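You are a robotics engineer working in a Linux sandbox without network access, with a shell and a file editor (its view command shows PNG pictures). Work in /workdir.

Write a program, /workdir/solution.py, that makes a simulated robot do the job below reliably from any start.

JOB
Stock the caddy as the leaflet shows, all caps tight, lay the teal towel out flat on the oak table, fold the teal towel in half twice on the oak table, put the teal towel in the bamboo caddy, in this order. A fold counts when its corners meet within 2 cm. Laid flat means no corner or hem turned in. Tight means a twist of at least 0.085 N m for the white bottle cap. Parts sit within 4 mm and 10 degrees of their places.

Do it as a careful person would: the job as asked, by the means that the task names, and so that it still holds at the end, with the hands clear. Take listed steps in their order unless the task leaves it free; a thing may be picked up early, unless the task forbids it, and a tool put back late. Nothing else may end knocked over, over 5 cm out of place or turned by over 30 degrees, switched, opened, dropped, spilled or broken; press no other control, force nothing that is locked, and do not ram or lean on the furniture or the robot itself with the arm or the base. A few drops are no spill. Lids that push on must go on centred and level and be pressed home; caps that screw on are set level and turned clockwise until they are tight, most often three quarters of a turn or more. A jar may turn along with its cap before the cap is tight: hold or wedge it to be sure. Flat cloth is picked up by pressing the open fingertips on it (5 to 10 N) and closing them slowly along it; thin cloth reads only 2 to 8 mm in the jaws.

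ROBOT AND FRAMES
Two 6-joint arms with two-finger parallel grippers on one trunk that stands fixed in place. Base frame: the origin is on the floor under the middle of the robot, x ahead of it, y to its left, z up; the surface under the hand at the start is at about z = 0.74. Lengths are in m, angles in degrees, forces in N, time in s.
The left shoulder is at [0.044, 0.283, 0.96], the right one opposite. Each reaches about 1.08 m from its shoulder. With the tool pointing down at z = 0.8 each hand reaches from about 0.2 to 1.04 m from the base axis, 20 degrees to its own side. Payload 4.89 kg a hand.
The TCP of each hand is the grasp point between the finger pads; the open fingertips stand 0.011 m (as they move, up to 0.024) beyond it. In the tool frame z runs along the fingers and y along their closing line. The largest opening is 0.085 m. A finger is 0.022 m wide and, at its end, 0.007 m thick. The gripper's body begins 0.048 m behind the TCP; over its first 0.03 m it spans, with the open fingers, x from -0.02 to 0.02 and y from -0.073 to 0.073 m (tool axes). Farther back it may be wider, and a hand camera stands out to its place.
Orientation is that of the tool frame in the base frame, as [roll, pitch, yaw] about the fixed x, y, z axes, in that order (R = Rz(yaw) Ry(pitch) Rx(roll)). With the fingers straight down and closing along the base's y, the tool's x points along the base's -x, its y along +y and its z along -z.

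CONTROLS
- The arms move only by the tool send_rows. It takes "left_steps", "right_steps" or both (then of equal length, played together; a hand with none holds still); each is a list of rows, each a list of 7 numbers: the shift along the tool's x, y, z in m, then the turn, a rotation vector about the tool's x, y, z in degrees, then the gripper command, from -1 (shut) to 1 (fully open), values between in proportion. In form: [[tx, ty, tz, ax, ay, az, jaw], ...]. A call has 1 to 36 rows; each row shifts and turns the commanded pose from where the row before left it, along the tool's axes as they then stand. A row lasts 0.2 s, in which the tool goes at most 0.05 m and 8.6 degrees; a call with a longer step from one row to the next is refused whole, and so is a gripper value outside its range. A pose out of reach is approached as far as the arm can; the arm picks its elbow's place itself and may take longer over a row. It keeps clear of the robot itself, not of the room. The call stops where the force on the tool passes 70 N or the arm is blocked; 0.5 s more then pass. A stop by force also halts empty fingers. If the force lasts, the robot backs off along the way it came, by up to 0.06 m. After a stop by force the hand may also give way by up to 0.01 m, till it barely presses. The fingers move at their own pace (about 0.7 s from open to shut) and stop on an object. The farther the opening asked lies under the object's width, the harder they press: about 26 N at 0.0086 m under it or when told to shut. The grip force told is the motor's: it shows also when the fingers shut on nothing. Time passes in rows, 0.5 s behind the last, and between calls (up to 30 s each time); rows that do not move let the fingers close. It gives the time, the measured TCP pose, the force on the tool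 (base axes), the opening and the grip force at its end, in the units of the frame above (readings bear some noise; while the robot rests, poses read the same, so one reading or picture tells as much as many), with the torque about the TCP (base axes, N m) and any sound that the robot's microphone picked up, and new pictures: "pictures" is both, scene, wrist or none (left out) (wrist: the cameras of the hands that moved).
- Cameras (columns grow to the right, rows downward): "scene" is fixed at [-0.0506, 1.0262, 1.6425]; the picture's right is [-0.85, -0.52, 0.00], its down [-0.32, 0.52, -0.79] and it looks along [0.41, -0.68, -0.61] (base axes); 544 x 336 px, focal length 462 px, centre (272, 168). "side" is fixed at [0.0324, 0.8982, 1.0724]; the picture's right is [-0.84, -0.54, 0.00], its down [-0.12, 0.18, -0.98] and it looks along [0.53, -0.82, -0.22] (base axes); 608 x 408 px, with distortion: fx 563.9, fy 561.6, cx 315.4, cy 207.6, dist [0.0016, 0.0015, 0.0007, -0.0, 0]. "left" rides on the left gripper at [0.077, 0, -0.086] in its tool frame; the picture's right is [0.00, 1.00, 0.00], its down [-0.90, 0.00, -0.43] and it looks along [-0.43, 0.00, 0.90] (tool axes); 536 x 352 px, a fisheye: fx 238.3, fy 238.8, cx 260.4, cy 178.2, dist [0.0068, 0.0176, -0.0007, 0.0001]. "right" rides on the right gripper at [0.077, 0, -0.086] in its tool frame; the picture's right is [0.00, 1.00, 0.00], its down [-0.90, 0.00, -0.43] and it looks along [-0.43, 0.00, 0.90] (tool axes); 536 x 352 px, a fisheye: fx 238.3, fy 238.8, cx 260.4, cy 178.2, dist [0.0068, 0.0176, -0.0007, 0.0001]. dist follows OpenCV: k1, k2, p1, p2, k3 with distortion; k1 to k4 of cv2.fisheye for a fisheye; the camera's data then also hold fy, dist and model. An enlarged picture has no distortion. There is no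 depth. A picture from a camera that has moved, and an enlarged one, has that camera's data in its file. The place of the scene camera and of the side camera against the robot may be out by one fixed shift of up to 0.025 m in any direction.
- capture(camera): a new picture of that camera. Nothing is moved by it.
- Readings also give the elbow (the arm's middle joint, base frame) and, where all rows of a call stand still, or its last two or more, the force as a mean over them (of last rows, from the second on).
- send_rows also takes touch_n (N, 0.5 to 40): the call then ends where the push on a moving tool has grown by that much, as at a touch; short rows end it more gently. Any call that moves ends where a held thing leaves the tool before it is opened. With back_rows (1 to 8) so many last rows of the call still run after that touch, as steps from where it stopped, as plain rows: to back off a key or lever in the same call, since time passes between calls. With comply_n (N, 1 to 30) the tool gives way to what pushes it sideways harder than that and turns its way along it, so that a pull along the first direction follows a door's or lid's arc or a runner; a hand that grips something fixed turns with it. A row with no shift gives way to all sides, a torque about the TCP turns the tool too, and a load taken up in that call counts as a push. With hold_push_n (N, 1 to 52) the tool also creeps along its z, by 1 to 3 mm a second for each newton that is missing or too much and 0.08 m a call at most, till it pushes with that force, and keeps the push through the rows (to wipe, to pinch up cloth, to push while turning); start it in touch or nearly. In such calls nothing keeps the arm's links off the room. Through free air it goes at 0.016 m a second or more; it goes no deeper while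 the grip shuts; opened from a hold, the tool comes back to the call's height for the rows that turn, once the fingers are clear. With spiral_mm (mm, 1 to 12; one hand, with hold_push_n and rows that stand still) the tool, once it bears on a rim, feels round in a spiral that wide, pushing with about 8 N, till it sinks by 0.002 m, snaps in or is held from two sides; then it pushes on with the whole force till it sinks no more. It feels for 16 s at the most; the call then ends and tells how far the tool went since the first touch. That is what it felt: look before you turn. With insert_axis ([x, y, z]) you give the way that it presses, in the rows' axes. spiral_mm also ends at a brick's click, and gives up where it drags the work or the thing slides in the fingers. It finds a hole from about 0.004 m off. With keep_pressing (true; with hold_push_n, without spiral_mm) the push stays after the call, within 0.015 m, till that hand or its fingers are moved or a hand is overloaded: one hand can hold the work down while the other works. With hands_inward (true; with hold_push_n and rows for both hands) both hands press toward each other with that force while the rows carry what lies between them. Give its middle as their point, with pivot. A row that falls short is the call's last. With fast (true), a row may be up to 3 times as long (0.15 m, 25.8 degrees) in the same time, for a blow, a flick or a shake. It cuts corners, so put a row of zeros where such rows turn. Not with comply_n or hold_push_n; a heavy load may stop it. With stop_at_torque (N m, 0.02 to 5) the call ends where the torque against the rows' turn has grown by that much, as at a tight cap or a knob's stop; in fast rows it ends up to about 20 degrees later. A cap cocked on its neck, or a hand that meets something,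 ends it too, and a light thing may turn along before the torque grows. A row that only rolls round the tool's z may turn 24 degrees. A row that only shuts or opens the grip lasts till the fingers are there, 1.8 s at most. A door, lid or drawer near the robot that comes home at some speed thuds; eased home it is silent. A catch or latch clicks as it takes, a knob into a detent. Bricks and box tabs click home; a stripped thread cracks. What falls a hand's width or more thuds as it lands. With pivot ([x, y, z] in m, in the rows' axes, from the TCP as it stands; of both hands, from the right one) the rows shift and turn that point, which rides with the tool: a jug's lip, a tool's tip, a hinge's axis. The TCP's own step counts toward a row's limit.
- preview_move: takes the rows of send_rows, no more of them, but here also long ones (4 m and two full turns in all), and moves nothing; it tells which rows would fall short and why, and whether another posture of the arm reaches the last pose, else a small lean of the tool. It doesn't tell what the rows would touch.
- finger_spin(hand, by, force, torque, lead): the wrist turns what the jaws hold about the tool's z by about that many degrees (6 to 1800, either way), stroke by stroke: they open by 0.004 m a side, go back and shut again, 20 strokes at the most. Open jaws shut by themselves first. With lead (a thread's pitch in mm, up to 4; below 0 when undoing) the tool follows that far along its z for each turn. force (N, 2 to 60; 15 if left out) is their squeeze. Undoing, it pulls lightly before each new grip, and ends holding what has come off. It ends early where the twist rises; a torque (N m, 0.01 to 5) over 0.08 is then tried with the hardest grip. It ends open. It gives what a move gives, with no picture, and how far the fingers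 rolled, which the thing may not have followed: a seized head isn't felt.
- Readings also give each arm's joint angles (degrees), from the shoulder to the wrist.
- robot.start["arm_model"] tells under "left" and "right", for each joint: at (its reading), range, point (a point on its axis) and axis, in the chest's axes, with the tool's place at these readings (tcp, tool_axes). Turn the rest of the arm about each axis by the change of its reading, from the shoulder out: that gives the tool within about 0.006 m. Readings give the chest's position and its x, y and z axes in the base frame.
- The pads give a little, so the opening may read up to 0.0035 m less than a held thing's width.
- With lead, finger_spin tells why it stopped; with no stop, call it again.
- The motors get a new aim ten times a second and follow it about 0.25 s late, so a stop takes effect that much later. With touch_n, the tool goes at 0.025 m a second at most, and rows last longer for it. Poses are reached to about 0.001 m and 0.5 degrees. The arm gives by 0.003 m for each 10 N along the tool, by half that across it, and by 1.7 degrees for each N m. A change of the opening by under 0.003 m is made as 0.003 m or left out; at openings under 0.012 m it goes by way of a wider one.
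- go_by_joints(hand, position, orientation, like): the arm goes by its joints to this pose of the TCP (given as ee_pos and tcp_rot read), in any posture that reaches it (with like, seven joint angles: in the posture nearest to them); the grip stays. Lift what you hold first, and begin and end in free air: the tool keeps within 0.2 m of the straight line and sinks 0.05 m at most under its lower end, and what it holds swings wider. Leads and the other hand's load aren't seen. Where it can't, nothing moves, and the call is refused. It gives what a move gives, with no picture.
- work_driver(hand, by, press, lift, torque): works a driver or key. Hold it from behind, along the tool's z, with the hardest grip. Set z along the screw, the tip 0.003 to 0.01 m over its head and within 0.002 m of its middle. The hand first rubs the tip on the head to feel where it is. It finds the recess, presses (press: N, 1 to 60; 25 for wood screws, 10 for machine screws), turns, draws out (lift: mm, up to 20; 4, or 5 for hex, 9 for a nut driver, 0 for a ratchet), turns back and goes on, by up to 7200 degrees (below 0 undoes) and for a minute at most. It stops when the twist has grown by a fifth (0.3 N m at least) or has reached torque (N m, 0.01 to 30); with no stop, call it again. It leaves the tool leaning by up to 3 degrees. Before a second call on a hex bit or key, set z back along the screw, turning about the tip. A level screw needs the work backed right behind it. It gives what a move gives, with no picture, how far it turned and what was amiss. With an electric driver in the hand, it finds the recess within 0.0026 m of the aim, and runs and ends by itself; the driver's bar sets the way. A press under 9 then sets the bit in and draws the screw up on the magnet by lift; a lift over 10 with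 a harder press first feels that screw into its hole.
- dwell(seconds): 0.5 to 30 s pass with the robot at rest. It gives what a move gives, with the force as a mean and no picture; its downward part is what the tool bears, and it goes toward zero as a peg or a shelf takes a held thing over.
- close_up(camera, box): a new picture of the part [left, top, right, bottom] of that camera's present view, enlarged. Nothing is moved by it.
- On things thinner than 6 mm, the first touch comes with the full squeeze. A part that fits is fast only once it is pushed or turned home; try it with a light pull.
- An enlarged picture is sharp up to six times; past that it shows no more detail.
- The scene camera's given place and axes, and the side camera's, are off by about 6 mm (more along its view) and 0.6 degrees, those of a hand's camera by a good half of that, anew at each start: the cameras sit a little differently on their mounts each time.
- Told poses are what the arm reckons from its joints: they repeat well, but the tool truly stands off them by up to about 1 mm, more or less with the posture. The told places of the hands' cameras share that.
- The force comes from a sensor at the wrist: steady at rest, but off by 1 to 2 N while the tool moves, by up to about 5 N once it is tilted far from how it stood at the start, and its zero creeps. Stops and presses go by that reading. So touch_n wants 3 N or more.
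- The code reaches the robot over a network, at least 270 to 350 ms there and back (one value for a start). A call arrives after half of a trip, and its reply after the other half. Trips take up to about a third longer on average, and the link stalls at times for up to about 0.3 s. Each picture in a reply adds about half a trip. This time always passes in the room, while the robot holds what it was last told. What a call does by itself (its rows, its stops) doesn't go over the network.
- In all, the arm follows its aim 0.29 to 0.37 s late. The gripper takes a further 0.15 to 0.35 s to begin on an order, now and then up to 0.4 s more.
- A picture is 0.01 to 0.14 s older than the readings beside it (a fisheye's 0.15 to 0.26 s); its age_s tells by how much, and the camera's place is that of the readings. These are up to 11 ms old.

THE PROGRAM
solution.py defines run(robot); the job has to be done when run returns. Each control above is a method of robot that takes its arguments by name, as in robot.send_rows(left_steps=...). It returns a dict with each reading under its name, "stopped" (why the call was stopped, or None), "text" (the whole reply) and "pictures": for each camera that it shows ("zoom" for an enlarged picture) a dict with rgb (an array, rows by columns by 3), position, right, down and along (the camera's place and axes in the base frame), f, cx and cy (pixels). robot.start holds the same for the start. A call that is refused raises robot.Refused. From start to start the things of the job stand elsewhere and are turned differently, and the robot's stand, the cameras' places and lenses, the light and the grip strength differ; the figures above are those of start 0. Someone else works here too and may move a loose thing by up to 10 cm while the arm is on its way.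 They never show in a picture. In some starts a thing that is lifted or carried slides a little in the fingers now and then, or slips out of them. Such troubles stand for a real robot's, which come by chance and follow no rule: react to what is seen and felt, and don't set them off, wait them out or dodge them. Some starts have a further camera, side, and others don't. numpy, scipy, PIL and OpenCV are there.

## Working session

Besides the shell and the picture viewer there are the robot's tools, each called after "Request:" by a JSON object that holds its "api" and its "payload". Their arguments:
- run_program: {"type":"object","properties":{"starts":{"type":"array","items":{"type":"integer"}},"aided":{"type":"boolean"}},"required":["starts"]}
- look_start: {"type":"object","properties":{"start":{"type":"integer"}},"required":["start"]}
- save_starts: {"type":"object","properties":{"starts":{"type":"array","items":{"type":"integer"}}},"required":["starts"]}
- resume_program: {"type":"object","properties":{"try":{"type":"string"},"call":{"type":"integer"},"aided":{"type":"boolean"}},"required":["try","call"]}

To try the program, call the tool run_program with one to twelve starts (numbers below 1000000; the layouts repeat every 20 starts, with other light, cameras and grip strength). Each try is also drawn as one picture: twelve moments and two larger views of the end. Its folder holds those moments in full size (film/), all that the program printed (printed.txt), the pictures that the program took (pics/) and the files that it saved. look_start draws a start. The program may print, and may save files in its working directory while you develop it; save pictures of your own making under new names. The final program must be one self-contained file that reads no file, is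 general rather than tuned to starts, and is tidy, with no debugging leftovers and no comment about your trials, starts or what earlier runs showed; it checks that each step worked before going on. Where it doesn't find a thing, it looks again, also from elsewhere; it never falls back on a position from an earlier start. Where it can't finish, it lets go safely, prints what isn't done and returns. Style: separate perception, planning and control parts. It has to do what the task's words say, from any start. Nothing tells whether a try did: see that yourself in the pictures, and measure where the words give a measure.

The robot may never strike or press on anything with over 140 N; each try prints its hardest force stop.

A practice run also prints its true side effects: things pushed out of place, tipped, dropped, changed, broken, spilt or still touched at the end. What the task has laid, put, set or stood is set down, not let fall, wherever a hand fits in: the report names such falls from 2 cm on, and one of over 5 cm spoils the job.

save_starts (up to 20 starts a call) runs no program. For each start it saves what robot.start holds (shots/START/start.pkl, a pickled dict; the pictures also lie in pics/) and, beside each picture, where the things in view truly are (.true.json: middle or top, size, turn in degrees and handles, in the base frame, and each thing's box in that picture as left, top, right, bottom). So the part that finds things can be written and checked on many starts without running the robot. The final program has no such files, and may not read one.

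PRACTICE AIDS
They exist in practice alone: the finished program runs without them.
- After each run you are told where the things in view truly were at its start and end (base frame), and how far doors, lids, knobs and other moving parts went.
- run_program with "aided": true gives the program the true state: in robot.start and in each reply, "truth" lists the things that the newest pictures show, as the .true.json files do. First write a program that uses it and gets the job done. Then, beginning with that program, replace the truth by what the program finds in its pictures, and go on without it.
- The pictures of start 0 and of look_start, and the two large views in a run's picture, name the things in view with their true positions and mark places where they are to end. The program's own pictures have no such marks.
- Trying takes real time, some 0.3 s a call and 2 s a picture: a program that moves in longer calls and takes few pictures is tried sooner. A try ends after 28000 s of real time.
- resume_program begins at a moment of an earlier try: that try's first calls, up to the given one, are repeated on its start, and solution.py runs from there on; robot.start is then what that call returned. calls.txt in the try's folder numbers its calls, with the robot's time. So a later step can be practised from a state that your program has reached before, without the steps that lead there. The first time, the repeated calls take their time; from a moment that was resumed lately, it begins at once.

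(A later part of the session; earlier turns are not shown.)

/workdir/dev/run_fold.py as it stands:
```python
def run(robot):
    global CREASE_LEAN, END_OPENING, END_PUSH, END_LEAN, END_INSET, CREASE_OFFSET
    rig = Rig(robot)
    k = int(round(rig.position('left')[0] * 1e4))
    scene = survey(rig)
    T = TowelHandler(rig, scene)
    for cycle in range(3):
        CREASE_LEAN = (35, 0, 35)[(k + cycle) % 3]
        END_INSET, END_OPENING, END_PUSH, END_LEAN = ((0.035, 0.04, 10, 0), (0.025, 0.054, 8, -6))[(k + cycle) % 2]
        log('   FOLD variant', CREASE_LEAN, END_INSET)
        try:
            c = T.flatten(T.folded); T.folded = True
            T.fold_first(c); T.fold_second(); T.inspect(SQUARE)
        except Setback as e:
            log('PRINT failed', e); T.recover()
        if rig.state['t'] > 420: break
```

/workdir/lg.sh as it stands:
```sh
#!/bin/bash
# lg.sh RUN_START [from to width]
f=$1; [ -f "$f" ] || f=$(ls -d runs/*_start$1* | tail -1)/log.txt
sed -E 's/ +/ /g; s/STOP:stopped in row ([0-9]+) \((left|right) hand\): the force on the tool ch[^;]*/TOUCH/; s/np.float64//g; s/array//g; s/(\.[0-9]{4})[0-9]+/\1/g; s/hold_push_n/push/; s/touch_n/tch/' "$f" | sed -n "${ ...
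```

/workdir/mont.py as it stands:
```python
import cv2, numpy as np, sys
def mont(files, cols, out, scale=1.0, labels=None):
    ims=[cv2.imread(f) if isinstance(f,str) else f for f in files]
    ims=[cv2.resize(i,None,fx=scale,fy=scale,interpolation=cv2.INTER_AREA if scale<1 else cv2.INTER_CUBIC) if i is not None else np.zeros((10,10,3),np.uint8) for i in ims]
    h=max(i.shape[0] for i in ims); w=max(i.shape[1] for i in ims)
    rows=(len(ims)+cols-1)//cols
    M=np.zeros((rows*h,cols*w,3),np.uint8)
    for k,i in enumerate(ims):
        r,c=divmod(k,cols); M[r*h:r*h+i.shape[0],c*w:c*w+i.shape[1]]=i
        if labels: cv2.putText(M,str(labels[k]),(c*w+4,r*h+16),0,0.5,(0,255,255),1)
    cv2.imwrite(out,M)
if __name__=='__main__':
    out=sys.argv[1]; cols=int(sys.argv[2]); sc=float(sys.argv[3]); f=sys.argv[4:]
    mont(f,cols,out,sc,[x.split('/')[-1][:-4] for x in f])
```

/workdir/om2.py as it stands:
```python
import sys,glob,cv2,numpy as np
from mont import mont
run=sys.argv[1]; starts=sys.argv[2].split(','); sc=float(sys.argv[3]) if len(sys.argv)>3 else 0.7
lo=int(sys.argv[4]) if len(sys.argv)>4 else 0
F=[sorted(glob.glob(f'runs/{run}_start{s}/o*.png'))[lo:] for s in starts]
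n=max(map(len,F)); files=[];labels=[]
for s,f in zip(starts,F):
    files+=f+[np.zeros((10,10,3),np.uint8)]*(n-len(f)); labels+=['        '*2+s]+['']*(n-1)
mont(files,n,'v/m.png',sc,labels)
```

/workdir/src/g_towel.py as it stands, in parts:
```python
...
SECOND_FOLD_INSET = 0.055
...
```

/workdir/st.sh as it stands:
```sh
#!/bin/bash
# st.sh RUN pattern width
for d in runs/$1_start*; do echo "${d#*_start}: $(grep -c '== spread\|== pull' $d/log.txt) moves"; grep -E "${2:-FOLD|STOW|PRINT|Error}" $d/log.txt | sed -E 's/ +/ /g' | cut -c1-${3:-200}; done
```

Request:
{"api": "run_program", "payload": {"starts": [20,21,22,23,24,26,28,32,34,36,37,39], "aided": true}}

```text
start 20: the program ran to its end; ended at 449 s after 176 calls; force stops 0; side effects: none; picture: runs/036_start20/film.png
truly, at the start (base frame, m): micellar water bottle middle [0.655, 0.315, 0.791], turned -21.0 degrees; cotton pad jar middle [0.704, 0.429, 0.773], turned -92.0 degrees; face brush middle [0.652, 0.24, 0.787], turned -131.0 degrees; white bottle cap middle [0.651, 0.1, 0.749], turned -39.0 degrees; bamboo jar lid middle [0.537, 0.36, 0.747], turned -105.0 degrees; brush cover middle [0.341, 0.321, 0.753], turned -180.0 degrees; teal towel middle [0.502, -0.344, 0.758], its own corners [[0.534, -0.282, 0.743], [0.533, -0.4, 0.743], [0.441, -0.49, 0.743], [0.466, -0.247, 0.743]], 40% lying open; oak table top [0.588, 0.03, 0.74], turned -90.0 degrees; bamboo caddy top [0.388, 0.175, 0.75], turned -90.0 degrees; leaflet middle [0.807, 0.152, 0.873], turned -89.0 degrees; dust cover middle [0.553, 0.545, 0.745], turned -90.0 degrees; bamboo caddy middle [0.428, 0.175, 0.756], turned -90.0 degrees; purple colour pan middle [0.473, 0.545, 0.745], turned -90.0 degrees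; dust cover middle [0.553, 0.62, 0.745], turned -90.0 degrees; leaflet middle [0.727, 0.71, 0.873], turned -90.0 degrees
truly, at the end (base frame, m): micellar water bottle middle [0.655, 0.315, 0.791], turned -21.0 degrees; cotton pad jar middle [0.704, 0.429, 0.773], turned -92.0 degrees; face brush middle [0.652, 0.24, 0.787], turned -131.0 degrees; white bottle cap middle [0.651, 0.1, 0.749], turned -39.0 degrees; bamboo jar lid middle [0.537, 0.36, 0.747], turned -105.0 degrees; brush cover middle [0.341, 0.321, 0.753], turned -180.0 degrees; teal towel middle [0.483, -0.096, 0.752], its own corners [[0.408, -0.024, 0.748], [0.416, -0.027, 0.743], [0.425, -0.031, 0.762], [0.419, -0.017, 0.763]], 27% lying open; oak table top [0.588, 0.03, 0.74], turned -90.0 degrees; bamboo caddy top [0.388, 0.175, 0.75], turned -90.0 degrees; bamboo caddy middle [0.428, 0.175, 0.756], turned -90.0 degrees; purple colour pan middle [0.473, 0.545, 0.745], turned -90.0 degrees; orange colour pan middle [0.393, 0.545, 0.745], turned -90.0 degrees; dust cover middle [0.553, 0.545, 0.745], turned -90.0 degrees; dust cover middle [0.318, 0.545, 0.745], turned -90.0 degrees; leaflet middle [0.807, 0.152, 0.873], turned -89.0 degrees; pink colour pan middle [0.473, 0.62, 0.745], turned -90.0 degrees

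start 21: the program ran to its end; ended at 787 s after 303 calls; force stops 0; side effects: none; picture: runs/036_start21/film.png
truly, at the start (base frame, m): micellar water bottle middle [0.674, 0.394, 0.791], turned 44.0 degrees; cotton pad jar middle [0.508, 0.339, 0.773], turned -162.0 degrees; face brush middle [0.599, 0.128, 0.787], turned 10.0 degrees; white bottle cap middle [0.445, 0.274, 0.749], turned 81.0 degrees; bamboo jar lid middle [0.63, 0.015, 0.747], turned -172.0 degrees; brush cover middle [0.594, 0.261, 0.753], turned -71.0 degrees; teal towel middle [0.587, -0.405, 0.758], its own corners [[0.606, -0.329, 0.743], [0.616, -0.456, 0.743], [0.547, -0.552, 0.77], [0.553, -0.312, 0.743]], 37% lying open; oak table top [0.588, -0.02, 0.74], turned -90.0 degrees; bamboo caddy top [0.367, 0.104, 0.75], turned -86.0 degrees; bamboo caddy middle [0.407, 0.106, 0.756], turned -86.0 degrees; leaflet middle [0.812, 0.083, 0.873], turned -90.0 degrees; dust cover middle [0.553, 0.495, 0.745], turned -90.0 degrees; purple colour pan middle [0.473, 0.495, 0.745], turned -90.0 degrees
truly, at the end (base frame, m): micellar water bottle middle [0.674, 0.394, 0.791], turned 44.0 degrees; cotton pad jar middle [0.508, 0.339, 0.773], turned -162.0 degrees; face brush middle [0.599, 0.128, 0.787], turned 10.0 degrees; white bottle cap middle [0.445, 0.274, 0.749], turned 81.0 degrees; bamboo jar lid middle [0.63, 0.015, 0.747], turned -172.0 degrees; brush cover middle [0.594, 0.261, 0.753], turned -71.0 degrees; teal towel middle [0.481, -0.256, 0.747], its own corners [[0.423, -0.408, 0.745], [0.416, -0.401, 0.748], [0.406, -0.114, 0.751], [0.411, -0.117, 0.745]], 50% lying open; oak table top [0.588, -0.02, 0.74], turned -90.0 degrees; bamboo caddy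 top [0.367, 0.104, 0.75], turned -86.0 degrees; bamboo caddy middle [0.407, 0.106, 0.756], turned -86.0 degrees; hair claw middle [0.468, -0.68, 0.792], turned -20.0 degrees; cream pot middle [0.358, -0.69, 0.785], turned -90.0 degrees; yellow dish middle [0.623, -0.67, 0.751], turned -90.0 degrees; folded blue shorts middle [0.419, -0.745, 0.764], turned -89.0 degrees; folded purple shorts middle [0.411, -0.748, 0.748], turned -91.0 degrees; leaflet middle [0.812, 0.083, 0.873], turned -90.0 degrees
setback: the towel is not in the fingers

start 22: the program ran to its end; ended at 703 s after 278 calls; force stops 0; side effects: none; picture: runs/036_start22/film.png
truly, at the start (base frame, m): micellar water bottle middle [0.416, 0.35, 0.791], turned 89.0 degrees; cotton pad jar middle [0.379, 0.436, 0.773], turned -20.0 degrees; face brush middle [0.724, 0.352, 0.787], turned -5.0 degrees; white bottle cap middle [0.47, 0.431, 0.749], turned 93.0 degrees; bamboo jar lid middle [0.606, 0.446, 0.747], turned 156.0 degrees; brush cover middle [0.667, 0.223, 0.753], turned -99.0 degrees; teal towel middle [0.608, -0.428, 0.761], its own corners [[0.632, -0.336, 0.743], [0.667, -0.448, 0.743], [0.651, -0.488, 0.754], [0.537, -0.365, 0.743]], 34% lying open; oak table top [0.638, 0.03, 0.74], turned -90.0 degrees; bamboo caddy top [0.438, 0.175, 0.75], turned -90.0 degrees; leaflet middle [0.864, 0.184, 0.873], turned -90.0 degrees; bamboo caddy middle [0.478, 0.175, 0.756], turned -90.0 degrees; dust cover middle [0.603, 0.545, 0.745], turned -90.0 degrees; purple colour pan middle [0.523, 0.545, 0.745], turned -90.0 degrees; dust cover middle [0.603, 0.62, 0.745], turned -90.0 degrees; orange colour pan middle [0.443, 0.545, 0.745], turned -90.0 degrees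; pink colour pan middle [0.523, 0.62, 0.745], turned -90.0 degrees
truly, at the end (base frame, m): micellar water bottle middle [0.416, 0.35, 0.791], turned 89.0 degrees; cotton pad jar middle [0.379, 0.436, 0.773], turned -20.0 degrees; face brush middle [0.724, 0.352, 0.787], turned -5.0 degrees; white bottle cap middle [0.47, 0.431, 0.749], turned 93.0 degrees; bamboo jar lid middle [0.606, 0.446, 0.747], turned 156.0 degrees; brush cover middle [0.667, 0.223, 0.753], turned -99.0 degrees; teal towel middle [0.511, -0.114, 0.752], its own corners [[0.435, -0.04, 0.748], [0.445, -0.044, 0.743], [0.448, -0.05, 0.763], [0.444, -0.036, 0.762]], 28% lying open; oak table top [0.638, 0.03, 0.74], turned -90.0 degrees; bamboo caddy top [0.438, 0.175, 0.75], turned -90.0 degrees; bamboo caddy middle [0.478, 0.175, 0.756], turned -90.0 degrees; orange colour pan middle [0.443, 0.545, 0.745], turned -90.0 degrees; purple colour pan middle [0.523, 0.545, 0.745], turned -90.0 degrees; dust cover middle [0.368, 0.545, 0.745], turned -90.0 degrees; dust cover middle [0.603, 0.545, 0.745], turned -90.0 degrees

start 23: the program ran to its end; ended at 537 s after 196 calls; force stops 0; side effects: none; picture: runs/036_start23/film.png
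truly, at the start (base frame, m): micellar water bottle middle [0.475, 0.453, 0.791], turned 126.0 degrees; cotton pad jar middle [0.624, 0.426, 0.773], turned -106.0 degrees; face brush middle [0.73, 0.29, 0.787], turned -58.0 degrees; white bottle cap middle [0.554, 0.438, 0.749], turned 43.0 degrees; bamboo jar lid middle [0.716, 0.421, 0.747], turned -23.0 degrees; brush cover middle [0.73, 0.145, 0.753], turned -118.0 degrees; teal towel middle [0.629, -0.336, 0.759], its own corners [[0.657, -0.256, 0.743], [0.651, -0.38, 0.743], [0.59, -0.483, 0.765], [0.593, -0.241, 0.743]], 36% lying open; oak table top [0.688, 0.08, 0.74], turned -90.0 degrees; bamboo caddy top [0.488, 0.225, 0.75], turned -90.0 degrees; bamboo caddy middle [0.528, 0.225, 0.756], turned -90.0 degrees; leaflet middle [0.899, 0.211, 0.873], turned -89.0 degrees; dust cover middle [0.653, 0.595, 0.745], turned -90.0 degrees; purple colour pan middle [0.573, 0.595, 0.745], turned -90.0 degrees; orange colour pan middle [0.493, 0.595, 0.745], turned -90.0 degrees; dust cover middle [0.653, 0.67, 0.745], turned -90.0 degrees; pink colour pan middle [0.573, 0.67, 0.745], turned -90.0 degrees
truly, at the end (base frame, m): micellar water bottle middle [0.475, 0.453, 0.791], turned 126.0 degrees; cotton pad jar middle [0.624, 0.426, 0.773], turned -106.0 degrees; face brush middle [0.73, 0.29, 0.787], turned -58.0 degrees; white bottle cap middle [0.554, 0.438, 0.749], turned 43.0 degrees; bamboo jar lid middle [0.716, 0.421, 0.747], turned -23.0 degrees; brush cover middle [0.73, 0.145, 0.753], turned -118.0 degrees; teal towel middle [0.557, -0.056, 0.752], its own corners [[0.499, 0.005, 0.762], [0.491, 0.024, 0.76], [0.48, 0.017, 0.748], [0.49, 0.014, 0.743]], 27% lying open; oak table top [0.688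, 0.08, 0.74], turned -90.0 degrees; bamboo caddy top [0.488, 0.225, 0.75], turned -90.0 degrees; bamboo caddy middle [0.528, 0.225, 0.756], turned -90.0 degrees; orange colour pan middle [0.493, 0.595, 0.745], turned -90.0 degrees; dust cover middle [0.418, 0.595, 0.745], turned -90.0 degrees; purple colour pan middle [0.573, 0.595, 0.745], turned -90.0 degrees
setback: the towel is not in the fingers

start 24: the program ran to its end; ended at 529 s after 205 calls; force stops 0; side effects: none; picture: runs/036_start24/film.png
truly, at the start (base frame, m): micellar water bottle middle [0.486, 0.394, 0.791], turned 164.0 degrees; cotton pad jar middle [0.496, 0.274, 0.773], turned -118.0 degrees; face brush middle [0.57, 0.281, 0.787], turned 118.0 degrees; white bottle cap middle [0.371, 0.276, 0.749], turned 45.0 degrees; bamboo jar lid middle [0.586, 0.38, 0.747], turned -142.0 degrees; brush cover middle [0.674, 0.131, 0.753], turned -154.0 degrees; teal towel middle [0.573, -0.402, 0.759], its own corners [[0.589, -0.326, 0.743], [0.619, -0.45, 0.743], [0.557, -0.569, 0.745], [0.522, -0.328, 0.743]], 40% lying open; oak table top [0.638, -0.02, 0.74], turned -90.0 degrees; bamboo caddy top [0.5, 0.017, 0.75], turned -6.0 degrees; leaflet middle [0.844, 0.08, 0.873], turned -86.0 degrees; dust cover middle [0.603, 0.495, 0.745], turned -90.0 degrees; bamboo caddy middle [0.505, 0.057, 0.756], turned -6.0 degrees; purple colour pan middle [0.523, 0.495, 0.745], turned -90.0 degrees; dust cover middle [0.603, 0.57, 0.745], turned -90.0 degrees; orange colour pan middle [0.443, 0.495, 0.745], turned -90.0 degrees; pink colour pan middle [0.523, 0.57, 0.745], turned -90.0 degrees
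truly, at the end (base frame, m): micellar water bottle middle [0.486, 0.394, 0.791], turned 164.0 degrees; cotton pad jar middle [0.496, 0.274, 0.773], turned -118.0 degrees; face brush middle [0.57, 0.281, 0.787], turned 118.0 degrees; white bottle cap middle [0.371, 0.276, 0.749], turned 45.0 degrees; bamboo jar lid middle [0.586, 0.38, 0.747], turned -142.0 degrees; brush cover middle [0.674, 0.131, 0.753], turned -154.0 degrees; teal towel middle [0.508, -0.34, 0.746], its own corners [[0.445, -0.193, 0.743], [0.444, -0.49, 0.744], [0.438, -0.488, 0.749], [0.437, -0.192, 0.747]], 51% lying open; oak table top [0.638, -0.02, 0.74], turned -90.0 degrees; bamboo caddy top [0.5, 0.017, 0.75], turned -6.0 degrees; yellow dish middle [0.673, -0.67, 0.751], turned -90.0 degrees; hair claw middle [0.518, -0.68, 0.792], turned -20.0 degrees; cream pot middle [0.408, -0.69, 0.785], turned -90.0 degrees; bamboo caddy middle [0.505, 0.057, 0.756], turned -6.0 degrees; folded purple shorts middle [0.461, -0.748, 0.748], turned -91.0 degrees; folded blue shorts middle [0.469, -0.745, 0.764], turned -89.0 degrees; pink shorts middle [0.852, -0.709, 0.776], its own corners (two of the hem, then the upper outer ends) [[0.806, -0.699, 0.744], [0.815, -0.829, 0.744], [0.92, -0.828, 0.748], [0.945, -0.679, 0.745]], the middle of its top edge [0.872, -0.785, 0.744], 18% lying open
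setback: the towel is not in the fingers
setback: the towel is not in the fingers
711, in recover
    rig.move({hand: [rig.raised(hand, TRAVEL_Z)] for hand in empty})
    ~~~~~~~~^^^^^^^^^^^^^^^^^^^^^^^^^^^^^^^^^^^^^^^^^^^^^^^^^^^^^^^^
  File "solution.py", line 1160, in move
    raise Setback(self.stopped or "a pose was out of reach")
<run_path>.Setback: a pose was out of reach

start 26: the program ran to its end; ended at 913 s after 347 calls; force stops 0; side effects: none; picture: runs/036_start26/film.png
truly, at the start (base frame, m): micellar water bottle middle [0.606, 0.348, 0.791], turned -39.0 degrees; cotton pad jar middle [0.464, 0.365, 0.773], turned 171.0 degrees; face brush middle [0.625, 0.256, 0.787], turned 60.0 degrees; white bottle cap middle [0.576, 0.431, 0.749], turned -61.0 degrees; bamboo jar lid middle [0.339, 0.449, 0.747], turned 106.0 degrees; brush cover middle [0.624, 0.157, 0.753], turned -166.0 degrees; teal towel middle [0.564, -0.401, 0.76], its own corners [[0.588, -0.311, 0.745], [0.612, -0.447, 0.743], [0.567, -0.538, 0.784], [0.474, -0.309, 0.743]], 39% lying open; oak table top [0.588, 0.03, 0.74], turned -90.0 degrees; bamboo caddy top [0.388, 0.175, 0.75], turned -90.0 degrees; leaflet middle [0.784, 0.086, 0.873], turned -93.0 degrees; dust cover middle [0.553, 0.545, 0.745], turned -90.0 degrees; bamboo caddy middle [0.428, 0.175, 0.756], turned -90.0 degrees; purple colour pan middle [0.473, 0.545, 0.745], turned -90.0 degrees; dust cover middle [0.553, 0.62, 0.745], turned -90.0 degrees; orange colour pan middle [0.393, 0.545, 0.745], turned -90.0 degrees; pink colour pan middle [0.473, 0.62, 0.745], turned -90.0 degrees
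truly, at the end (base frame, m): micellar water bottle middle [0.606, 0.348, 0.791], turned -39.0 degrees; cotton pad jar middle [0.464, 0.365, 0.773], turned 171.0 degrees; face brush middle [0.625, 0.256, 0.787], turned 60.0 degrees; white bottle cap middle [0.576, 0.431, 0.749], turned -61.0 degrees; bamboo jar lid middle [0.339, 0.449, 0.747], turned 106.0 degrees; brush cover middle [0.624, 0.157, 0.753], turned -166.0 degrees; teal towel middle [0.54, -0.149, 0.758], its own corners [[0.631, -0.148, 0.746], [0.677, -0.084, 0.742], [0.472, -0.196, 0.743], [0.465, -0.16, 0.744]], 35% lying open; oak table top [0.588, 0.03, 0.74], turned -90.0 degrees; bamboo caddy top [0.388, 0.175, 0.75], turned -90.0 degrees; leaflet middle [0.784, 0.086, 0.873], turned -93.0 degrees; purple colour pan middle [0.473, 0.545, 0.745], turned -90.0 degrees; orange colour pan middle [0.393, 0.545, 0.745], turned -90.0 degrees; dust cover middle [0.553, 0.545, 0.745], turned -90.0 degrees; dust cover middle [0.318, 0.545, 0.745], turned -90.0 degrees; pink colour pan middle [0.473, 0.62, 0.745], turned -90.0 degrees; bamboo caddy middle [0.428, 0.175, 0.756], turned -90.0 degrees
setback: the towel is not in the fingers
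setback: the towel is not in the fingers

start 28: the program ran to its end; ended at 855 s after 336 calls; force stops 0; side effects: none; picture: runs/036_start28/film.png
truly, at the start (base frame, m): micellar water bottle middle [0.634, 0.338, 0.791], turned 43.0 degrees; cotton pad jar middle [0.716, 0.218, 0.773], turned -112.0 degrees; face brush middle [0.566, 0.354, 0.787], turned 61.0 degrees; white bottle cap middle [0.673, 0.088, 0.749], turned 155.0 degrees; bamboo jar lid middle [0.491, 0.371, 0.747], turned -48.0 degrees; brush cover middle [0.411, 0.281, 0.753], turned 94.0 degrees; teal towel middle [0.562, -0.438, 0.76], its own corners [[0.58, -0.358, 0.747], [0.605, -0.484, 0.743], [0.553, -0.584, 0.775], [0.467, -0.343, 0.743]], 40% lying open; oak table top [0.638, -0.02, 0.74], turned -90.0 degrees; bamboo caddy top [0.438, 0.125, 0.75], turned -90.0 degrees; bamboo caddy middle [0.478, 0.125, 0.756], turned -90.0 degrees; leaflet middle [0.867, 0.12, 0.873], turned -90.0 degrees; dust cover middle [0.603, 0.495, 0.745], turned -90.0 degrees; purple colour pan middle [0.523, 0.495, 0.745], turned -90.0 degrees; yellow dish middle [0.673, -0.67, 0.751], turned -90.0 degrees; orange colour pan middle [0.443, 0.495, 0.745], turned -90.0 degrees; hair claw middle [0.518, -0.68, 0.792], turned -20.0 degrees
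truly, at the end (base frame, m): micellar water bottle middle [0.634, 0.338, 0.791], turned 43.0 degrees; cotton pad jar middle [0.716, 0.218, 0.773], turned -112.0 degrees; face brush middle [0.566, 0.354, 0.787], turned 61.0 degrees; white bottle cap middle [0.673, 0.088, 0.749], turned 155.0 degrees; bamboo jar lid middle [0.491, 0.371, 0.747], turned -48.0 degrees; brush cover middle [0.411, 0.281, 0.753], turned 94.0 degrees; teal towel middle [0.51, -0.16, 0.752], its own corners [[0.447, -0.084, 0.756], [0.45, -0.096, 0.762], [0.444, -0.092, 0.743], [0.437, -0.088, 0.753]], 27% lying open; oak table top [0.638, -0.02, 0.74], turned -90.0 degrees; bamboo caddy top [0.438, 0.125, 0.75], turned -90.0 degrees; bamboo caddy middle [0.478, 0.125, 0.756], turned -90.0 degrees; orange colour pan middle [0.443, 0.495, 0.745], turned -90.0 degrees; purple colour pan middle [0.523, 0.495, 0.745], turned -90.0 degrees; dust cover middle [0.368, 0.495, 0.745], turned -90.0 degrees; dust cover middle [0.603, 0.495, 0.745], turned -90.0 degrees
setback: stopped in row 12 (left hand): the held thing left the tool; the commanded pose is now the measured one

start 32: the program ran to its end; ended at 680 s after 278 calls; force stops 0; side effects: none; picture: runs/036_start32/film.png
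truly, at the start (base frame, m): micellar water bottle middle [0.43, 0.517, 0.791], turned 133.0 degrees; cotton pad jar middle [0.286, 0.494, 0.773], turned 103.0 degrees; face brush middle [0.352, 0.486, 0.787], turned -170.0 degrees; white bottle cap middle [0.605, 0.467, 0.749], turned -53.0 degrees; bamboo jar lid middle [0.601, 0.276, 0.747], turned 114.0 degrees; brush cover middle [0.508, 0.451, 0.753], turned -149.0 degrees; teal towel middle [0.49, -0.3, 0.758], its own corners [[0.51, -0.215, 0.743], [0.539, -0.342, 0.742], [0.477, -0.433, 0.785], [0.399, -0.198, 0.743]], 40% lying open; oak table top [0.538, 0.13, 0.74], turned -90.0 degrees; bamboo caddy top [0.338, 0.275, 0.75], turned -90.0 degrees; bamboo caddy middle [0.378, 0.275, 0.756], turned -90.0 degrees; leaflet middle [0.767, 0.248, 0.873], turned -87.0 degrees; dust cover middle [0.503, 0.645, 0.745], turned -90.0 degrees; purple colour pan middle [0.423, 0.645, 0.745], turned -90.0 degrees; orange colour pan middle [0.343, 0.645, 0.745], turned -90.0 degrees; dust cover middle [0.503, 0.72, 0.745], turned -90.0 degrees; pink colour pan middle [0.423, 0.72, 0.745], turned -90.0 degrees
truly, at the end (base frame, m): micellar water bottle middle [0.43, 0.517, 0.791], turned 133.0 degrees; cotton pad jar middle [0.286, 0.494, 0.773], turned 103.0 degrees; face brush middle [0.352, 0.486, 0.787], turned -170.0 degrees; white bottle cap middle [0.605, 0.467, 0.749], turned -53.0 degrees; bamboo jar lid middle [0.601, 0.276, 0.747], turned 114.0 degrees; brush cover middle [0.508, 0.451, 0.753], turned -149.0 degrees; teal towel middle [0.483, -0.133, 0.752], its own corners [[0.417, -0.062, 0.743], [0.417, -0.073, 0.767], [0.415, -0.058, 0.757], [0.411, -0.061, 0.749]], 27% lying open; oak table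 top [0.538, 0.13, 0.74], turned -90.0 degrees; bamboo caddy top [0.338, 0.275, 0.75], turned -90.0 degrees; bamboo caddy middle [0.378, 0.275, 0.756], turned -90.0 degrees; leaflet middle [0.767, 0.248, 0.873], turned -87.0 degrees
setback: the towel is not in the fingers
setback: the towel is not in the fingers

start 34: the program ran to its end; ended at 204 s after 78 calls; force stops 0; side effects: none; picture: runs/036_start34/film.png
truly, at the start (base frame, m): micellar water bottle middle [0.379, 0.349, 0.791], turned 95.0 degrees; cotton pad jar middle [0.282, 0.269, 0.773], turned 152.0 degrees; face brush middle [0.611, 0.207, 0.787], turned -147.0 degrees; white bottle cap middle [0.292, 0.395, 0.749], turned 94.0 degrees; bamboo jar lid middle [0.508, 0.289, 0.747], turned 109.0 degrees; brush cover middle [0.609, 0.079, 0.753], turned -39.0 degrees; teal towel middle [0.465, -0.381, 0.759], its own corners [[0.485, -0.31, 0.743], [0.504, -0.431, 0.743], [0.42, -0.526, 0.744], [0.418, -0.266, 0.743]], 38% lying open; oak table top [0.538, -0.02, 0.74], turned -90.0 degrees; bamboo caddy top [0.431, 0.007, 0.75], turned 16.0 degrees; leaflet middle [0.767, 0.12, 0.873], turned -90.0 degrees; bamboo caddy middle [0.42, 0.046, 0.756], turned 16.0 degrees; yellow dish middle [0.573, -0.67, 0.751], turned -90.0 degrees; pink shorts middle [0.752, -0.709, 0.776], its own corners (two of the hem, then the upper outer ends) [[0.706, -0.699, 0.744], [0.715, -0.829, 0.744], [0.82, -0.828, 0.748], [0.845, -0.679, 0.745]], the middle of its top edge [0.772, -0.785, 0.744], 18% lying open; dust cover middle [0.503, 0.495, 0.745], turned -90.0 degrees; laundry basket middle [0.758, -0.73, 0.782], turned -90.0 degrees
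truly, at the end (base frame, m): micellar water bottle middle [0.379, 0.349, 0.791], turned 95.0 degrees; cotton pad jar middle [0.282, 0.269, 0.773], turned 152.0 degrees; face brush middle [0.611, 0.207, 0.787], turned -147.0 degrees; white bottle cap middle [0.292, 0.395, 0.749], turned 94.0 degrees; bamboo jar lid middle [0.508, 0.289, 0.747], turned 109.0 degrees; brush cover middle [0.609, 0.079, 0.753], turned -39.0 degrees; teal towel middle [0.483, -0.356, 0.746], its own corners [[0.42, -0.206, 0.743], [0.414, -0.505, 0.743], [0.412, -0.5, 0.75], [0.413, -0.206, 0.75]], 51% lying open; oak table top [0.538, -0.02, 0.74], turned -90.0 degrees; bamboo caddy top [0.431, 0.007, 0.75], turned 16.0 degrees; yellow dish middle [0.573, -0.67, 0.751], turned -90.0 degrees; hair claw middle [0.418, -0.68, 0.792], turned -20.0 degrees; pink shorts middle [0.752, -0.709, 0.776], its own corners (two of the hem, then the upper outer ends) [[0.706, -0.699, 0.744], [0.715, -0.829, 0.744], [0.82, -0.828, 0.748], [0.845, -0.679, 0.745]], the middle of its top edge [0.772, -0.785, 0.744], 18% lying open; laundry basket middle [0.758, -0.73, 0.782], turned -90.0 degrees; bamboo caddy middle [0.42, 0.046, 0.756], turned 16.0 degrees; folded purple shorts middle [0.361, -0.748, 0.748], turned -91.0 degrees; folded blue shorts middle [0.369, -0.745, 0.764], turned -89.0 degrees
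setback: the towel is not in the fingers
711, in recover
    rig.move({hand: [rig.raised(hand, TRAVEL_Z)] for hand in empty})
    ~~~~~~~~^^^^^^^^^^^^^^^^^^^^^^^^^^^^^^^^^^^^^^^^^^^^^^^^^^^^^^^^
  File "solution.py", line 1160, in move
    raise Setback(self.stopped or "a pose was out of reach")
<run_path>.Setback: a pose was out of reach

start 36: the program ran to its end; ended at 706 s after 268 calls; force stops 0; side effects: none; picture: runs/036_start36/film.png
truly, at the start (base frame, m): micellar water bottle middle [0.365, 0.393, 0.791], turned -43.0 degrees; cotton pad jar middle [0.574, 0.368, 0.773], turned 98.0 degrees; face brush middle [0.553, 0.283, 0.787], turned -174.0 degrees; white bottle cap middle [0.444, 0.284, 0.749], turned 5.0 degrees; bamboo jar lid middle [0.628, 0.152, 0.747], turned 105.0 degrees; brush cover middle [0.468, 0.335, 0.753], turned -158.0 degrees; teal towel middle [0.568, -0.451, 0.758], its own corners [[0.582, -0.362, 0.743], [0.615, -0.49, 0.742], [0.572, -0.587, 0.782], [0.477, -0.356, 0.743]], 39% lying open; oak table top [0.588, -0.02, 0.74], turned -90.0 degrees; bamboo caddy top [0.388, 0.125, 0.75], turned -90.0 degrees; bamboo caddy middle [0.428, 0.125, 0.756], turned -90.0 degrees; leaflet middle [0.811, 0.065, 0.873], turned -92.0 degrees; dust cover middle [0.553, 0.495, 0.745], turned -90.0 degrees; purple colour pan middle [0.473, 0.495, 0.745], turned -90.0 degrees
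truly, at the end (base frame, m): micellar water bottle middle [0.365, 0.393, 0.791], turned -43.0 degrees; cotton pad jar middle [0.574, 0.368, 0.773], turned 98.0 degrees; face brush middle [0.553, 0.283, 0.787], turned -174.0 degrees; white bottle cap middle [0.444, 0.284, 0.749], turned 5.0 degrees; bamboo jar lid middle [0.628, 0.152, 0.747], turned 105.0 degrees; brush cover middle [0.468, 0.335, 0.753], turned -158.0 degrees; teal towel middle [0.478, -0.141, 0.752], its own corners [[0.417, -0.079, 0.762], [0.411, -0.063, 0.761], [0.407, -0.068, 0.75], [0.413, -0.071, 0.743]], 27% lying open; oak table top [0.588, -0.02, 0.74], turned -90.0 degrees; bamboo caddy top [0.388, 0.125, 0.75], turned -90.0 degrees; bamboo caddy middle [0.428, 0.125, 0.756], turned -90.0 degrees; purple colour pan middle [0.473, 0.495, 0.745], turned -90.0 degrees; orange colour pan middle [0.393, 0.495, 0.745], turned -90.0 degrees; dust cover middle [0.553, 0.495, 0.745], turned -90.0 degrees; dust cover middle [0.318, 0.495, 0.745], turned -90.0 degrees; leaflet middle [0.811, 0.065, 0.873], turned -92.0 degrees; pink colour pan middle [0.473, 0.57, 0.745], turned -90.0 degrees

start 37: the program ran to its end; ended at 216 s after 91 calls; force stops 0; side effects: none; picture: runs/036_start37/film.png
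truly, at the start (base frame, m): micellar water bottle middle [0.257, 0.282, 0.791], turned 112.0 degrees; cotton pad jar middle [0.365, 0.334, 0.773], turned 167.0 degrees; face brush middle [0.621, 0.024, 0.787], turned -167.0 degrees; white bottle cap middle [0.614, 0.223, 0.749], turned 100.0 degrees; bamboo jar lid middle [0.606, 0.364, 0.747], turned 9.0 degrees; brush cover middle [0.612, 0.087, 0.753], turned -84.0 degrees; teal towel middle [0.463, -0.459, 0.759], its own corners [[0.498, -0.397, 0.743], [0.487, -0.521, 0.742], [0.44, -0.585, 0.776], [0.422, -0.372, 0.743]], 38% lying open; oak table top [0.538, -0.02, 0.74], turned -90.0 degrees; bamboo caddy top [0.433, 0.007, 0.75], turned 8.0 degrees; leaflet middle [0.767, 0.12, 0.873], turned -90.0 degrees; bamboo caddy middle [0.427, 0.047, 0.756], turned 8.0 degrees; dust cover middle [0.503, 0.495, 0.745], turned -90.0 degrees; purple colour pan middle [0.423, 0.495, 0.745], turned -90.0 degrees
truly, at the end (base frame, m): micellar water bottle middle [0.257, 0.282, 0.791], turned 112.0 degrees; cotton pad jar middle [0.365, 0.334, 0.773], turned 167.0 degrees; face brush middle [0.621, 0.024, 0.787], turned -167.0 degrees; white bottle cap middle [0.614, 0.223, 0.749], turned 100.0 degrees; bamboo jar lid middle [0.606, 0.364, 0.747], turned 9.0 degrees; brush cover middle [0.612, 0.087, 0.753], turned -84.0 degrees; teal towel middle [0.484, -0.349, 0.746], its own corners [[0.423, -0.201, 0.743], [0.418, -0.499, 0.743], [0.411, -0.498, 0.748], [0.413, -0.2, 0.746]], 52% lying open; oak table top [0.538, -0.02, 0.74], turned -90.0 degrees; bamboo caddy top [0.433, 0.007, 0.75], turned 8.0 degrees; yellow dish middle [0.573, -0.67, 0.751], turned -90.0 degrees; hair claw middle [0.418, -0.68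, 0.792], turned -20.0 degrees; pink shorts middle [0.752, -0.709, 0.776], its own corners (two of the hem, then the upper outer ends) [[0.706, -0.699, 0.744], [0.715, -0.829, 0.744], [0.82, -0.828, 0.748], [0.845, -0.679, 0.745]], the middle of its top edge [0.772, -0.785, 0.744], 18% lying open; laundry basket middle [0.758, -0.73, 0.782], turned -90.0 degrees; bamboo caddy middle [0.427, 0.047, 0.756], turned 8.0 degrees; folded purple shorts middle [0.361, -0.748, 0.748], turned -91.0 degrees; folded blue shorts middle [0.369, -0.745, 0.764], turned -89.0 degrees
setback: the towel is not in the fingers
711, in recover
    rig.move({hand: [rig.raised(hand, TRAVEL_Z)] for hand in empty})
    ~~~~~~~~^^^^^^^^^^^^^^^^^^^^^^^^^^^^^^^^^^^^^^^^^^^^^^^^^^^^^^^^
  File "solution.py", line 1160, in move
    raise Setback(self.stopped or "a pose was out of reach")
<run_path>.Setback: a pose was out of reach

start 39: the program ran to its end; ended at 639 s after 242 calls; force stops 0; side effects: none; picture: runs/036_start39/film.png
truly, at the start (base frame, m): micellar water bottle middle [0.303, 0.336, 0.791], turned 69.0 degrees; cotton pad jar middle [0.597, 0.365, 0.773], turned 28.0 degrees; face brush middle [0.663, 0.206, 0.787], turned -130.0 degrees; white bottle cap middle [0.346, 0.413, 0.749], turned -25.0 degrees; bamboo jar lid middle [0.473, 0.365, 0.747], turned 118.0 degrees; brush cover middle [0.657, 0.269, 0.753], turned -37.0 degrees; teal towel middle [0.551, -0.383, 0.76], its own corners [[0.572, -0.296, 0.743], [0.595, -0.427, 0.742], [0.55, -0.436, 0.779], [0.476, -0.276, 0.743]], 35% lying open; oak table top [0.588, 0.08, 0.74], turned -90.0 degrees; bamboo caddy top [0.501, 0.099, 0.75], turned 10.0 degrees; leaflet middle [0.817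, 0.22, 0.873], turned -90.0 degrees; dust cover middle [0.553, 0.595, 0.745], turned -90.0 degrees; bamboo caddy middle [0.494, 0.138, 0.756], turned 10.0 degrees; purple colour pan middle [0.473, 0.595, 0.745], turned -90.0 degrees; orange colour pan middle [0.393, 0.595, 0.745], turned -90.0 degrees; dust cover middle [0.553, 0.67, 0.745], turned -90.0 degrees; pink colour pan middle [0.473, 0.67, 0.745], turned -90.0 degrees
truly, at the end (base frame, m): micellar water bottle middle [0.303, 0.336, 0.791], turned 69.0 degrees; cotton pad jar middle [0.597, 0.365, 0.773], turned 28.0 degrees; face brush middle [0.663, 0.206, 0.787], turned -130.0 degrees; white bottle cap middle [0.346, 0.413, 0.749], turned -25.0 degrees; bamboo jar lid middle [0.473, 0.365, 0.747], turned 118.0 degrees; brush cover middle [0.657, 0.269, 0.753], turned -37.0 degrees; teal towel middle [0.486, -0.268, 0.746], its own corners [[0.423, -0.122, 0.743], [0.426, -0.415, 0.744], [0.416, -0.415, 0.746], [0.41, -0.123, 0.744]], 51% lying open; oak table top [0.588, 0.08, 0.74], turned -90.0 degrees; bamboo caddy top [0.501, 0.099, 0.75], turned 10.0 degrees; hair claw middle [0.468, -0.58, 0.792], turned -20.0 degrees; cream pot middle [0.358, -0.59, 0.785], turned -90.0 degrees; yellow dish middle [0.623, -0.57, 0.751], turned -90.0 degrees; folded blue shorts middle [0.419, -0.645, 0.764], turned -89.0 degrees; folded purple shorts middle [0.411, -0.648, 0.748], turned -91.0 degrees; bamboo caddy middle [0.494, 0.138, 0.756], turned 10.0 degrees; pink shorts middle [0.802, -0.609, 0.776], its own corners (two of the hem, then the upper outer ends) [[0.756, -0.599, 0.744], [0.765, -0.729, 0.744], [0.87, -0.728, 0.748], [0.895, -0.579, 0.745]], the middle of its top edge [0.822, -0.685, 0.744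], 18% lying open
```

```bash
cd /workdir; ./st.sh 036 'FOLD|STOW|PRINT|LAYERS|HANG|PINCHED' 120 | sed 's/stopped in row.*: the held/held/; s/; the comm.*//; s/fill [0-9.]* //; s/ FOLD variant/ V/; s/PRINT setback: the towel is not in the fingers/ MISS/' | tr '\n' ' ' | sed -E 's/ ([0-9]+: [0-9]+ moves)/\n\1/g; s/  V/\n V/g; s/  +/ /g; s/PINCHED/P/g; s/regrip/rg/g; s/LAYERS 2 //g'
```

```text
20: 5 moves
 V 35 0.035 P [130,-129] [133,-134] [(0.0045, 31.6), (0.0045, 32.0)] rg 1 HANG [17,18,16,18] FOLD1 L [-14,1,3] R [-6,3,9] box [150,296,150,298] ok True [(0.0084, 23.9)] (0.04, 10) FOLD2 spread 20/21 [[-13,0,3],[1,14,6],[1,-4,17]] box [158,161,145,141] ok
 V 0 0.025 P [132,-132] [132,-134] [(0.0045, 31.0), (0.0045, 31.7)] rg 2 HANG [17,17,16,14] FOLD1 L [-9,3,4] R [-13,6,0] box [149,299,152,297] ok True [(0.0087, 31.9)] (0.054, 8) FOLD2 spread 18/23 [[-8,3,5],[2,10,20],[9,-4,19]] box [155,158,146,140] ok
21: 14 moves
 V 35 0.025 MISS P [130,-129] [132,-130] [(0.0041, 42.7), (0.0041, 42.8)] rg 1 HANG [17,20,14,16] FOLD1 L [-9,0,2] R [-5,2,5] box [151,299,149,294] ok True [(0.0076, 35.1)] (0.054, 8) FOLD2 spread 13/21 [[-9,0,3],[-4,2,13],[-4,-11,18]] box [146,150,146,143] ok
 V 0 0.035 P [133,-129] [127,-131] [(0.0041, 43.1), (0.0041, 42.6)] rg 0 HANG [14,16,17,17] FOLD1 L [-6,4,5] R [-10,7,-1] box [147,300,152,296] ok False [(0.0069, 18.3)] (0.04, 10) FOLD1 L [-6,4,6] R [-8,8,2] box [149,293,150,285] ok False [(0.0048, 42.3)] (0.04, 13) FOLD1 L [-5,4,6] R [-6,6,3] box [150,291,150,286] ok False [(0.0043, 42.3)] (0.04, 16) PRINT failed the fingers did not take both layers
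22: 11 moves
 V 0 0.035 P [130,-133] [135,-129] [(0.0043, 25.5), (0.0043, 25.9)] rg 2 HANG [16,16,18,16] FOLD1 L [-13,5,3] R [-9,4,6] box [150,297,148,296] ok False [(0.0065, 15.8)] (0.04, 10) FOLD1 L [-13,5,4] R [-4,4,8] box [150,291,148,288] ok False [(0.0052, 26.2)] (0.04, 13) FOLD1 L [-13,5,4] R [-3,2,8] box [151,293,147,285] NO PRINT failed the first fold is not neat
 V 35 0.025 P [131,-130] [131,-132] [(0.0052, 15.5), (0.0043, 26.2)] rg 1 HANG [13,13,13,14] FOLD1 L [-10,5,6] R [-9,5,1] box [152,297,148,296] ok True [(0.0085, 25.5)] (0.054, 8) FOLD2 spread 16/22 [[-10,4,5],[-1,8,19],[3,-6,20]] box [153,155,145,141] ok
23: 7 moves
 V 35 0.035 P [131,-129] [128,-131] [(0.0043, 38.8), (0.0043, 25.3)] rg 0 HANG [15,13,14,13] FOLD1 L [-7,7,8] R [-9,4,2] box [149,300,149,296] ok False [(0.0052, 25.0)] (0.04, 10) FOLD1 L [-6,5,8] R [-6,3,3] box [149,293,148,288] ok True [(0.0072, 18.5)] (0.04, 13) FOLD2 spread 60/70 [[-6,5,8],[1,-41,40],[2,-55,44]] box [146,149,143,146] ok
 V 35 0.025 MISS P [131,-130] [130,-132] [(0.0043, 38.8), (0.0043, 38.5)] rg 0 HANG [14,14,15,15] FOLD1 L [-10,4,4] R [-12,3,-2] box [151,298,149,296] ok True [(0.0079, 32.6)] (0.054, 8) FOLD2 spread 22/26 [[-10,2,5],[0,10,17],[9,-9,19]] box [158,157,145,142] ok
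24: 12 moves
 V 35 0.035 MISS MISS P [129,-128] [130,-129] [(0.004, 36.9), (0.004, 36.8)] rg 0 HANG [20,18,15,17] PRINT failed a pose was out of reach log('PRINT failed', e); T.recover()
26: 18 moves
 V 0 0.035 P [130,-127] [129,-130] [(0.0043, 22.7), (0.0043, 23.2)] rg 0 HANG [14,14,13,14] FOLD1 L [-7,-1,8] R [-5,2,6] box [149,298,151,297] ok False [(0.0043, 22.6)] (0.04, 10) FOLD1 L [-7,-1,8] R [-2,-8,6] box [150,290,149,290] ok False [(0.0043, 23.0)] (0.04, 13) FOLD1 L [-7,0,8] R [-1,-10,6] box [150,290,148,289] ok False [(0.0067, 15.6)] (0.04, 16) PRINT failed the fingers did not take both layers
 V 35 0.025 MISS MISS PRINT failed the towel did not come to lie flat
28: 12 moves
 V 35 0.025 P [129,-133] [130,-131] [(0.0044, 21.4), (0.0044, 21.6)] rg 2 HANG [16,14,15,15] FOLD1 L [-8,3,5] R [-6,1,5] box [148,300,151,295] ok True [(0.0113, 21.2)] (0.054, 8) FOLD2 spread 18/23 [[-9,2,6],[2,5,14],[5,-10,19]] box [150,149,143,145] ok
 V 0 0.035 P [131,-132] [131,-133] [(0.0044, 22.1), (0.0048, 21.4)] rg 2 HANG [21,17,17,16] FOLD1 L [-10,2,9] R [-8,4,3] box [149,297,151,299] ok True [(0.008, 21.6)] (0.04, 10) FOLD2 spread 22/25 [[-10,2,6],[2,20,14],[3,0,18]] box [155,162,141,142] ok
 V 35 0.025 PRINT setback: held thing left the tool P [129,-126] [127,-131] [(0.0044, 21.9), (0.0044, 22.1)] rg 0 HANG [15,13,14,14] FOLD1 L [-7,3,11] R [-6,5,5] box [150,298,150,295] ok True [(0.0113, 20.5)] (0.054, 8) FOLD2 spread 15/20 [[-7,4,10],[3,8,13],[6,-4,19]] box [154,151,142,144] ok
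32: 12 moves
 V 35 0.035 P [128,-128] [130,-128] [(0.004, 42.0), (0.004, 42.3)] rg 0 HANG [16,14,14,15] FOLD1 L [-11,3,10] R [-8,1,4] box [151,299,149,296] ok False [(0.004, 41.9)] (0.04, 10) FOLD1 L [-10,1,9] R [-4,-3,5] box [152,292,149,288] ok False [(0.0065, 16.9)] (0.04, 13) FOLD1 L [-11,0,9] R [-6,-5,5] box [152,290,150,288] ok False [(0.005, 41.9)] (0.04, 16) PRINT failed the fingers did not take both layers
 V 35 0.025 MISS MISS P [133,-128] [128,-131] [(0.004, 41.4), (0.004, 42.2)] rg 2 HANG [15,15,21,16] FOLD1 L [-6,1,5] R [-5,1,4] box [151,296,149,295] ok True [(0.0086, 41.6)] (0.054, 8) FOLD2 spread 15/26 [[-6,1,6],[-2,4,14],[0,-11,24]] box [143,152,147,141] ok
34: 3 moves
 V 35 0.025 MISS P [129,-129] [132,-129] [(0.0041, 41.6), (0.0041, 41.9)] rg 1 HANG [13,13,10,13] PRINT failed a pose was out of reach log('PRINT failed', e); T.recover()
36: 11 moves
 V 0 0.035 P [129,-130] [129,-129] [(0.0039, 29.6), (0.0045, 29.7)] rg 0 HANG [17,16,16,16] FOLD1 L [-9,2,8] R [-10,2,4] box [149,301,150,296] ok False [(0.0039, 29.3)] (0.04, 10) FOLD1 L [-10,1,8] R [-6,-3,5] box [151,293,149,289] ok False [(0.0048, 30.1)] (0.04, 13) FOLD1 L [-9,1,8] R [-5,-10,4] box [151,292,150,288] ok False [(0.0063, 18.0)] (0.04, 16) PRINT failed the fingers did not take both layers
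 V 35 0.025 P [128,-134] [133,-129] [(0.0045, 29.4), (0.0048, 19.1)] rg 2 HANG [16,17,18,21] FOLD1 L [-6,2,9] R [-10,3,-1] box [150,299,151,294] ok True [(0.0087, 29.4)] (0.054, 8) FOLD2 spread 17/21 [[-6,3,7],[-2,8,18],[4,-8,19]] box [146,155,145,141] ok
37: 4 moves
 V 35 0.035 MISS P [129,-130] [129,-131] [(0.0041, 32.4), (0.0043, 33.2)] rg 0 HANG [18,21,16,18] PRINT failed a pose was out of reach log('PRINT failed', e); T.recover()
39: 9 moves
 V 35 0.025 P [128,-130] [130,-128] [(0.004, 34.5), (0.004, 33.9)] rg 0 HANG [18,13,13,13] FOLD1 L [-7,3,9] R [-8,1,4] box [151,299,149,297] ok True [(0.008, 23.1)] (0.054, 8) FOLD2 spread 15/19 [[-8,3,7],[1,5,12],[4,-6,18]] box [147,149,148,143] ok
 V 35 0.035 P [131,-130] [126,-131] [(0.004, 33.1), (0.0044, 34.5)] rg 0 HANG [12,10,15,14] FOLD1 L [-12,0,1] R [-9,-1,6] box [151,298,151,292] ok False [(0.004, 33.4)] (0.04, 10) FOLD1 L [-12,-1,1] R [-7,-7,4] box [151,291,151,290] ok False [(0.004, 34.0)] (0.04, 13) FOLD1 L [-13,-1,1] R [-10,-5,2] box [150,291,152,291] ok False [(0.0044, 33.8)] (0.04, 16) PRINT failed the fingers did not take both layers 
```

```bash
cd /workdir
for s in 34 37; do ./lg.sh runs/036_start$s/log.txt | grep -B7 -m1 "PRINT setback" | cut -c1-190; done; python3 om2.py 036 26 0.5
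```

```text
 OUTLINE 1 area 0.366 open 0.38 whole True flat False [[0.485, -0.31, 0.743], [0.504, -0.431, 0.743], [0.42, -0.526, 0.744], [0.418, -0.266, 0.743]]
 OPTS [('0.17', -1), ('1.68', 1), ('3.38', 1), ('3.73', 1)]
== spread -1
28 t64 l [ 0.4136 -0.2934 0.8093] y-133 F[-0.4, 0.2, 0.4] T0.0 w0.0401 g0.1 r [ 0.4227 -0.4959 0.81 ] y130 F[0.1, -0.1, 0.8] T0.01 w0.0401 g0.1 
29 t67 l [ 0.4155 -0.2948 0.7696] y-133 F[-0.5, 0.2, 0.3] T-0.02 w0.0401 g0.0 tch=4 TOUCH; the commanded pose now li
30 t70 r [ 0.4227 -0.496 0.7666] y130 F[-1.1, 0.2, 3.8] T-0.01 w0.0401 g0.1 tch=4 TOUCH; the commanded pose now l
31 t73 l [ 0.4148 -0.2944 0.7679] y-133 F[-1.6, 1.3, 6.6] T-0.02 w0.0 g34.0 r [ 0.4233 -0.4965 0.7684] y130 F[1.1, -0.9, 5.5] T-0.01 w0.0037 g41.3 push=6 
PRINT setback: the towel is not in the fingers
27 preview left hand would fall short: row 4, 5 (row 4: the arm would meet the other arm; short by 0.031 m and 2.0 degrees; another posture of the arm reaches the last po
28 preview left hand would fall short: row 4, 5 (row 4: the arm would meet the other arm; short by 0.054 m and 3.0 degrees; another posture of the arm reaches the last po
== pull [0.4167 0.909 ]
30 t63 l [0.4486 0.4196 1.0798] y0 F[-0.2, -0.2, -0.2] T0.02 w0.0405 g0.1 
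31 t66 r [ 0.4614 -0.3928 0.8102] y28 F[-0.3, 0.3, -0.2] T0.0 w0.04 g0.0 
32 t69 r [ 0.4627 -0.3936 0.7823] y28 F[-0.7, 0.4, 2.9] T-0.02 w0.04 g0.4 tch=4 TOUCH; the commanded pose now l
33 t70 r [ 0.4629 -0.3927 0.7798] y28 F[-0.1, -0.5, 0.4] T0.0 w0.0 g26.1 push=6 
PRINT setback: the towel is not in the fingers
```

View /workdir/v/m.png

```text
read_image /workdir/v/m.png failed: ret.returncode=1, ret.stderr=b'convert: the picture is 4680x180 pixels; each side may be at most 4096\n'
```

```bash
cd /workdir && cat > om3.py <<'P'
import glob,cv2,sys,numpy as np
run=sys.argv[1]; k=float(sys.argv[3]); cols=int(sys.argv[4]) if len(sys.argv)>4 else 9; ims=[]
for s in sys.argv[2].split(','):
    s,_,rg=s.partition(':'); fs=sorted(glob.glob(f'runs/{run}_start{s}/o*.png'))
    if rg: a,b=map(int,rg.split('-')); fs=fs[a-1:b]
    for f in fs:
        im=cv2.imread(f)
        if im.shape[0]<300: continue
        ims.append(cv2.putText(cv2.resize(im[:360,:360],None,fx=k,fy=k,interpolation=cv2.INTER_AREA),s+':'+f[-6:-4],(2,int(360*k)-4),0,0.4,(0,255,255),1))
ims+=[ims[0]*0]*(-len(ims)%cols)
cv2.imwrite('v/m.png',np.vstack([np.hstack(ims[i:i+cols]) for i in range(0,len(ims),cols)]))
P
python3 om3.py 036 26:8-26,21:8-24 0.45; for s in 26 21; do grep -E '^==|PRINT' runs/036_start$s/log.txt | cut -c3-14 | tr '\n' ';'; echo; done
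```

```text
 pull [-0.17; spread -1; spread 1; fold_first ; fold_second;INT failed t; recover ; shake_out ; pull [0.999; spread 1; spread -1; spread -1; spread -1; shake_out ; pull [ 0.96; spread -1;INT setback:; recover ; spread -1;INT setback:; recover ; spread -1; spread -1; spread 1; shake_out ; spread -1; pull [ 0.98; spread -1; pull [ 0.99;INT failed t; recover ;
 pull [-0.37; spread -1;INT setback:; recover ; spread -1; spread 1; fold_first ; fold_second; shake_out ; pull [ 0.99; pull [-0.97; pull [0.854; pull [-0.59; spread -1; shake_out ; spread -1; pull [0.966; spread -1; spread 1; spread -1; fold_first ; fold_second;INT failed t; recover ;
```

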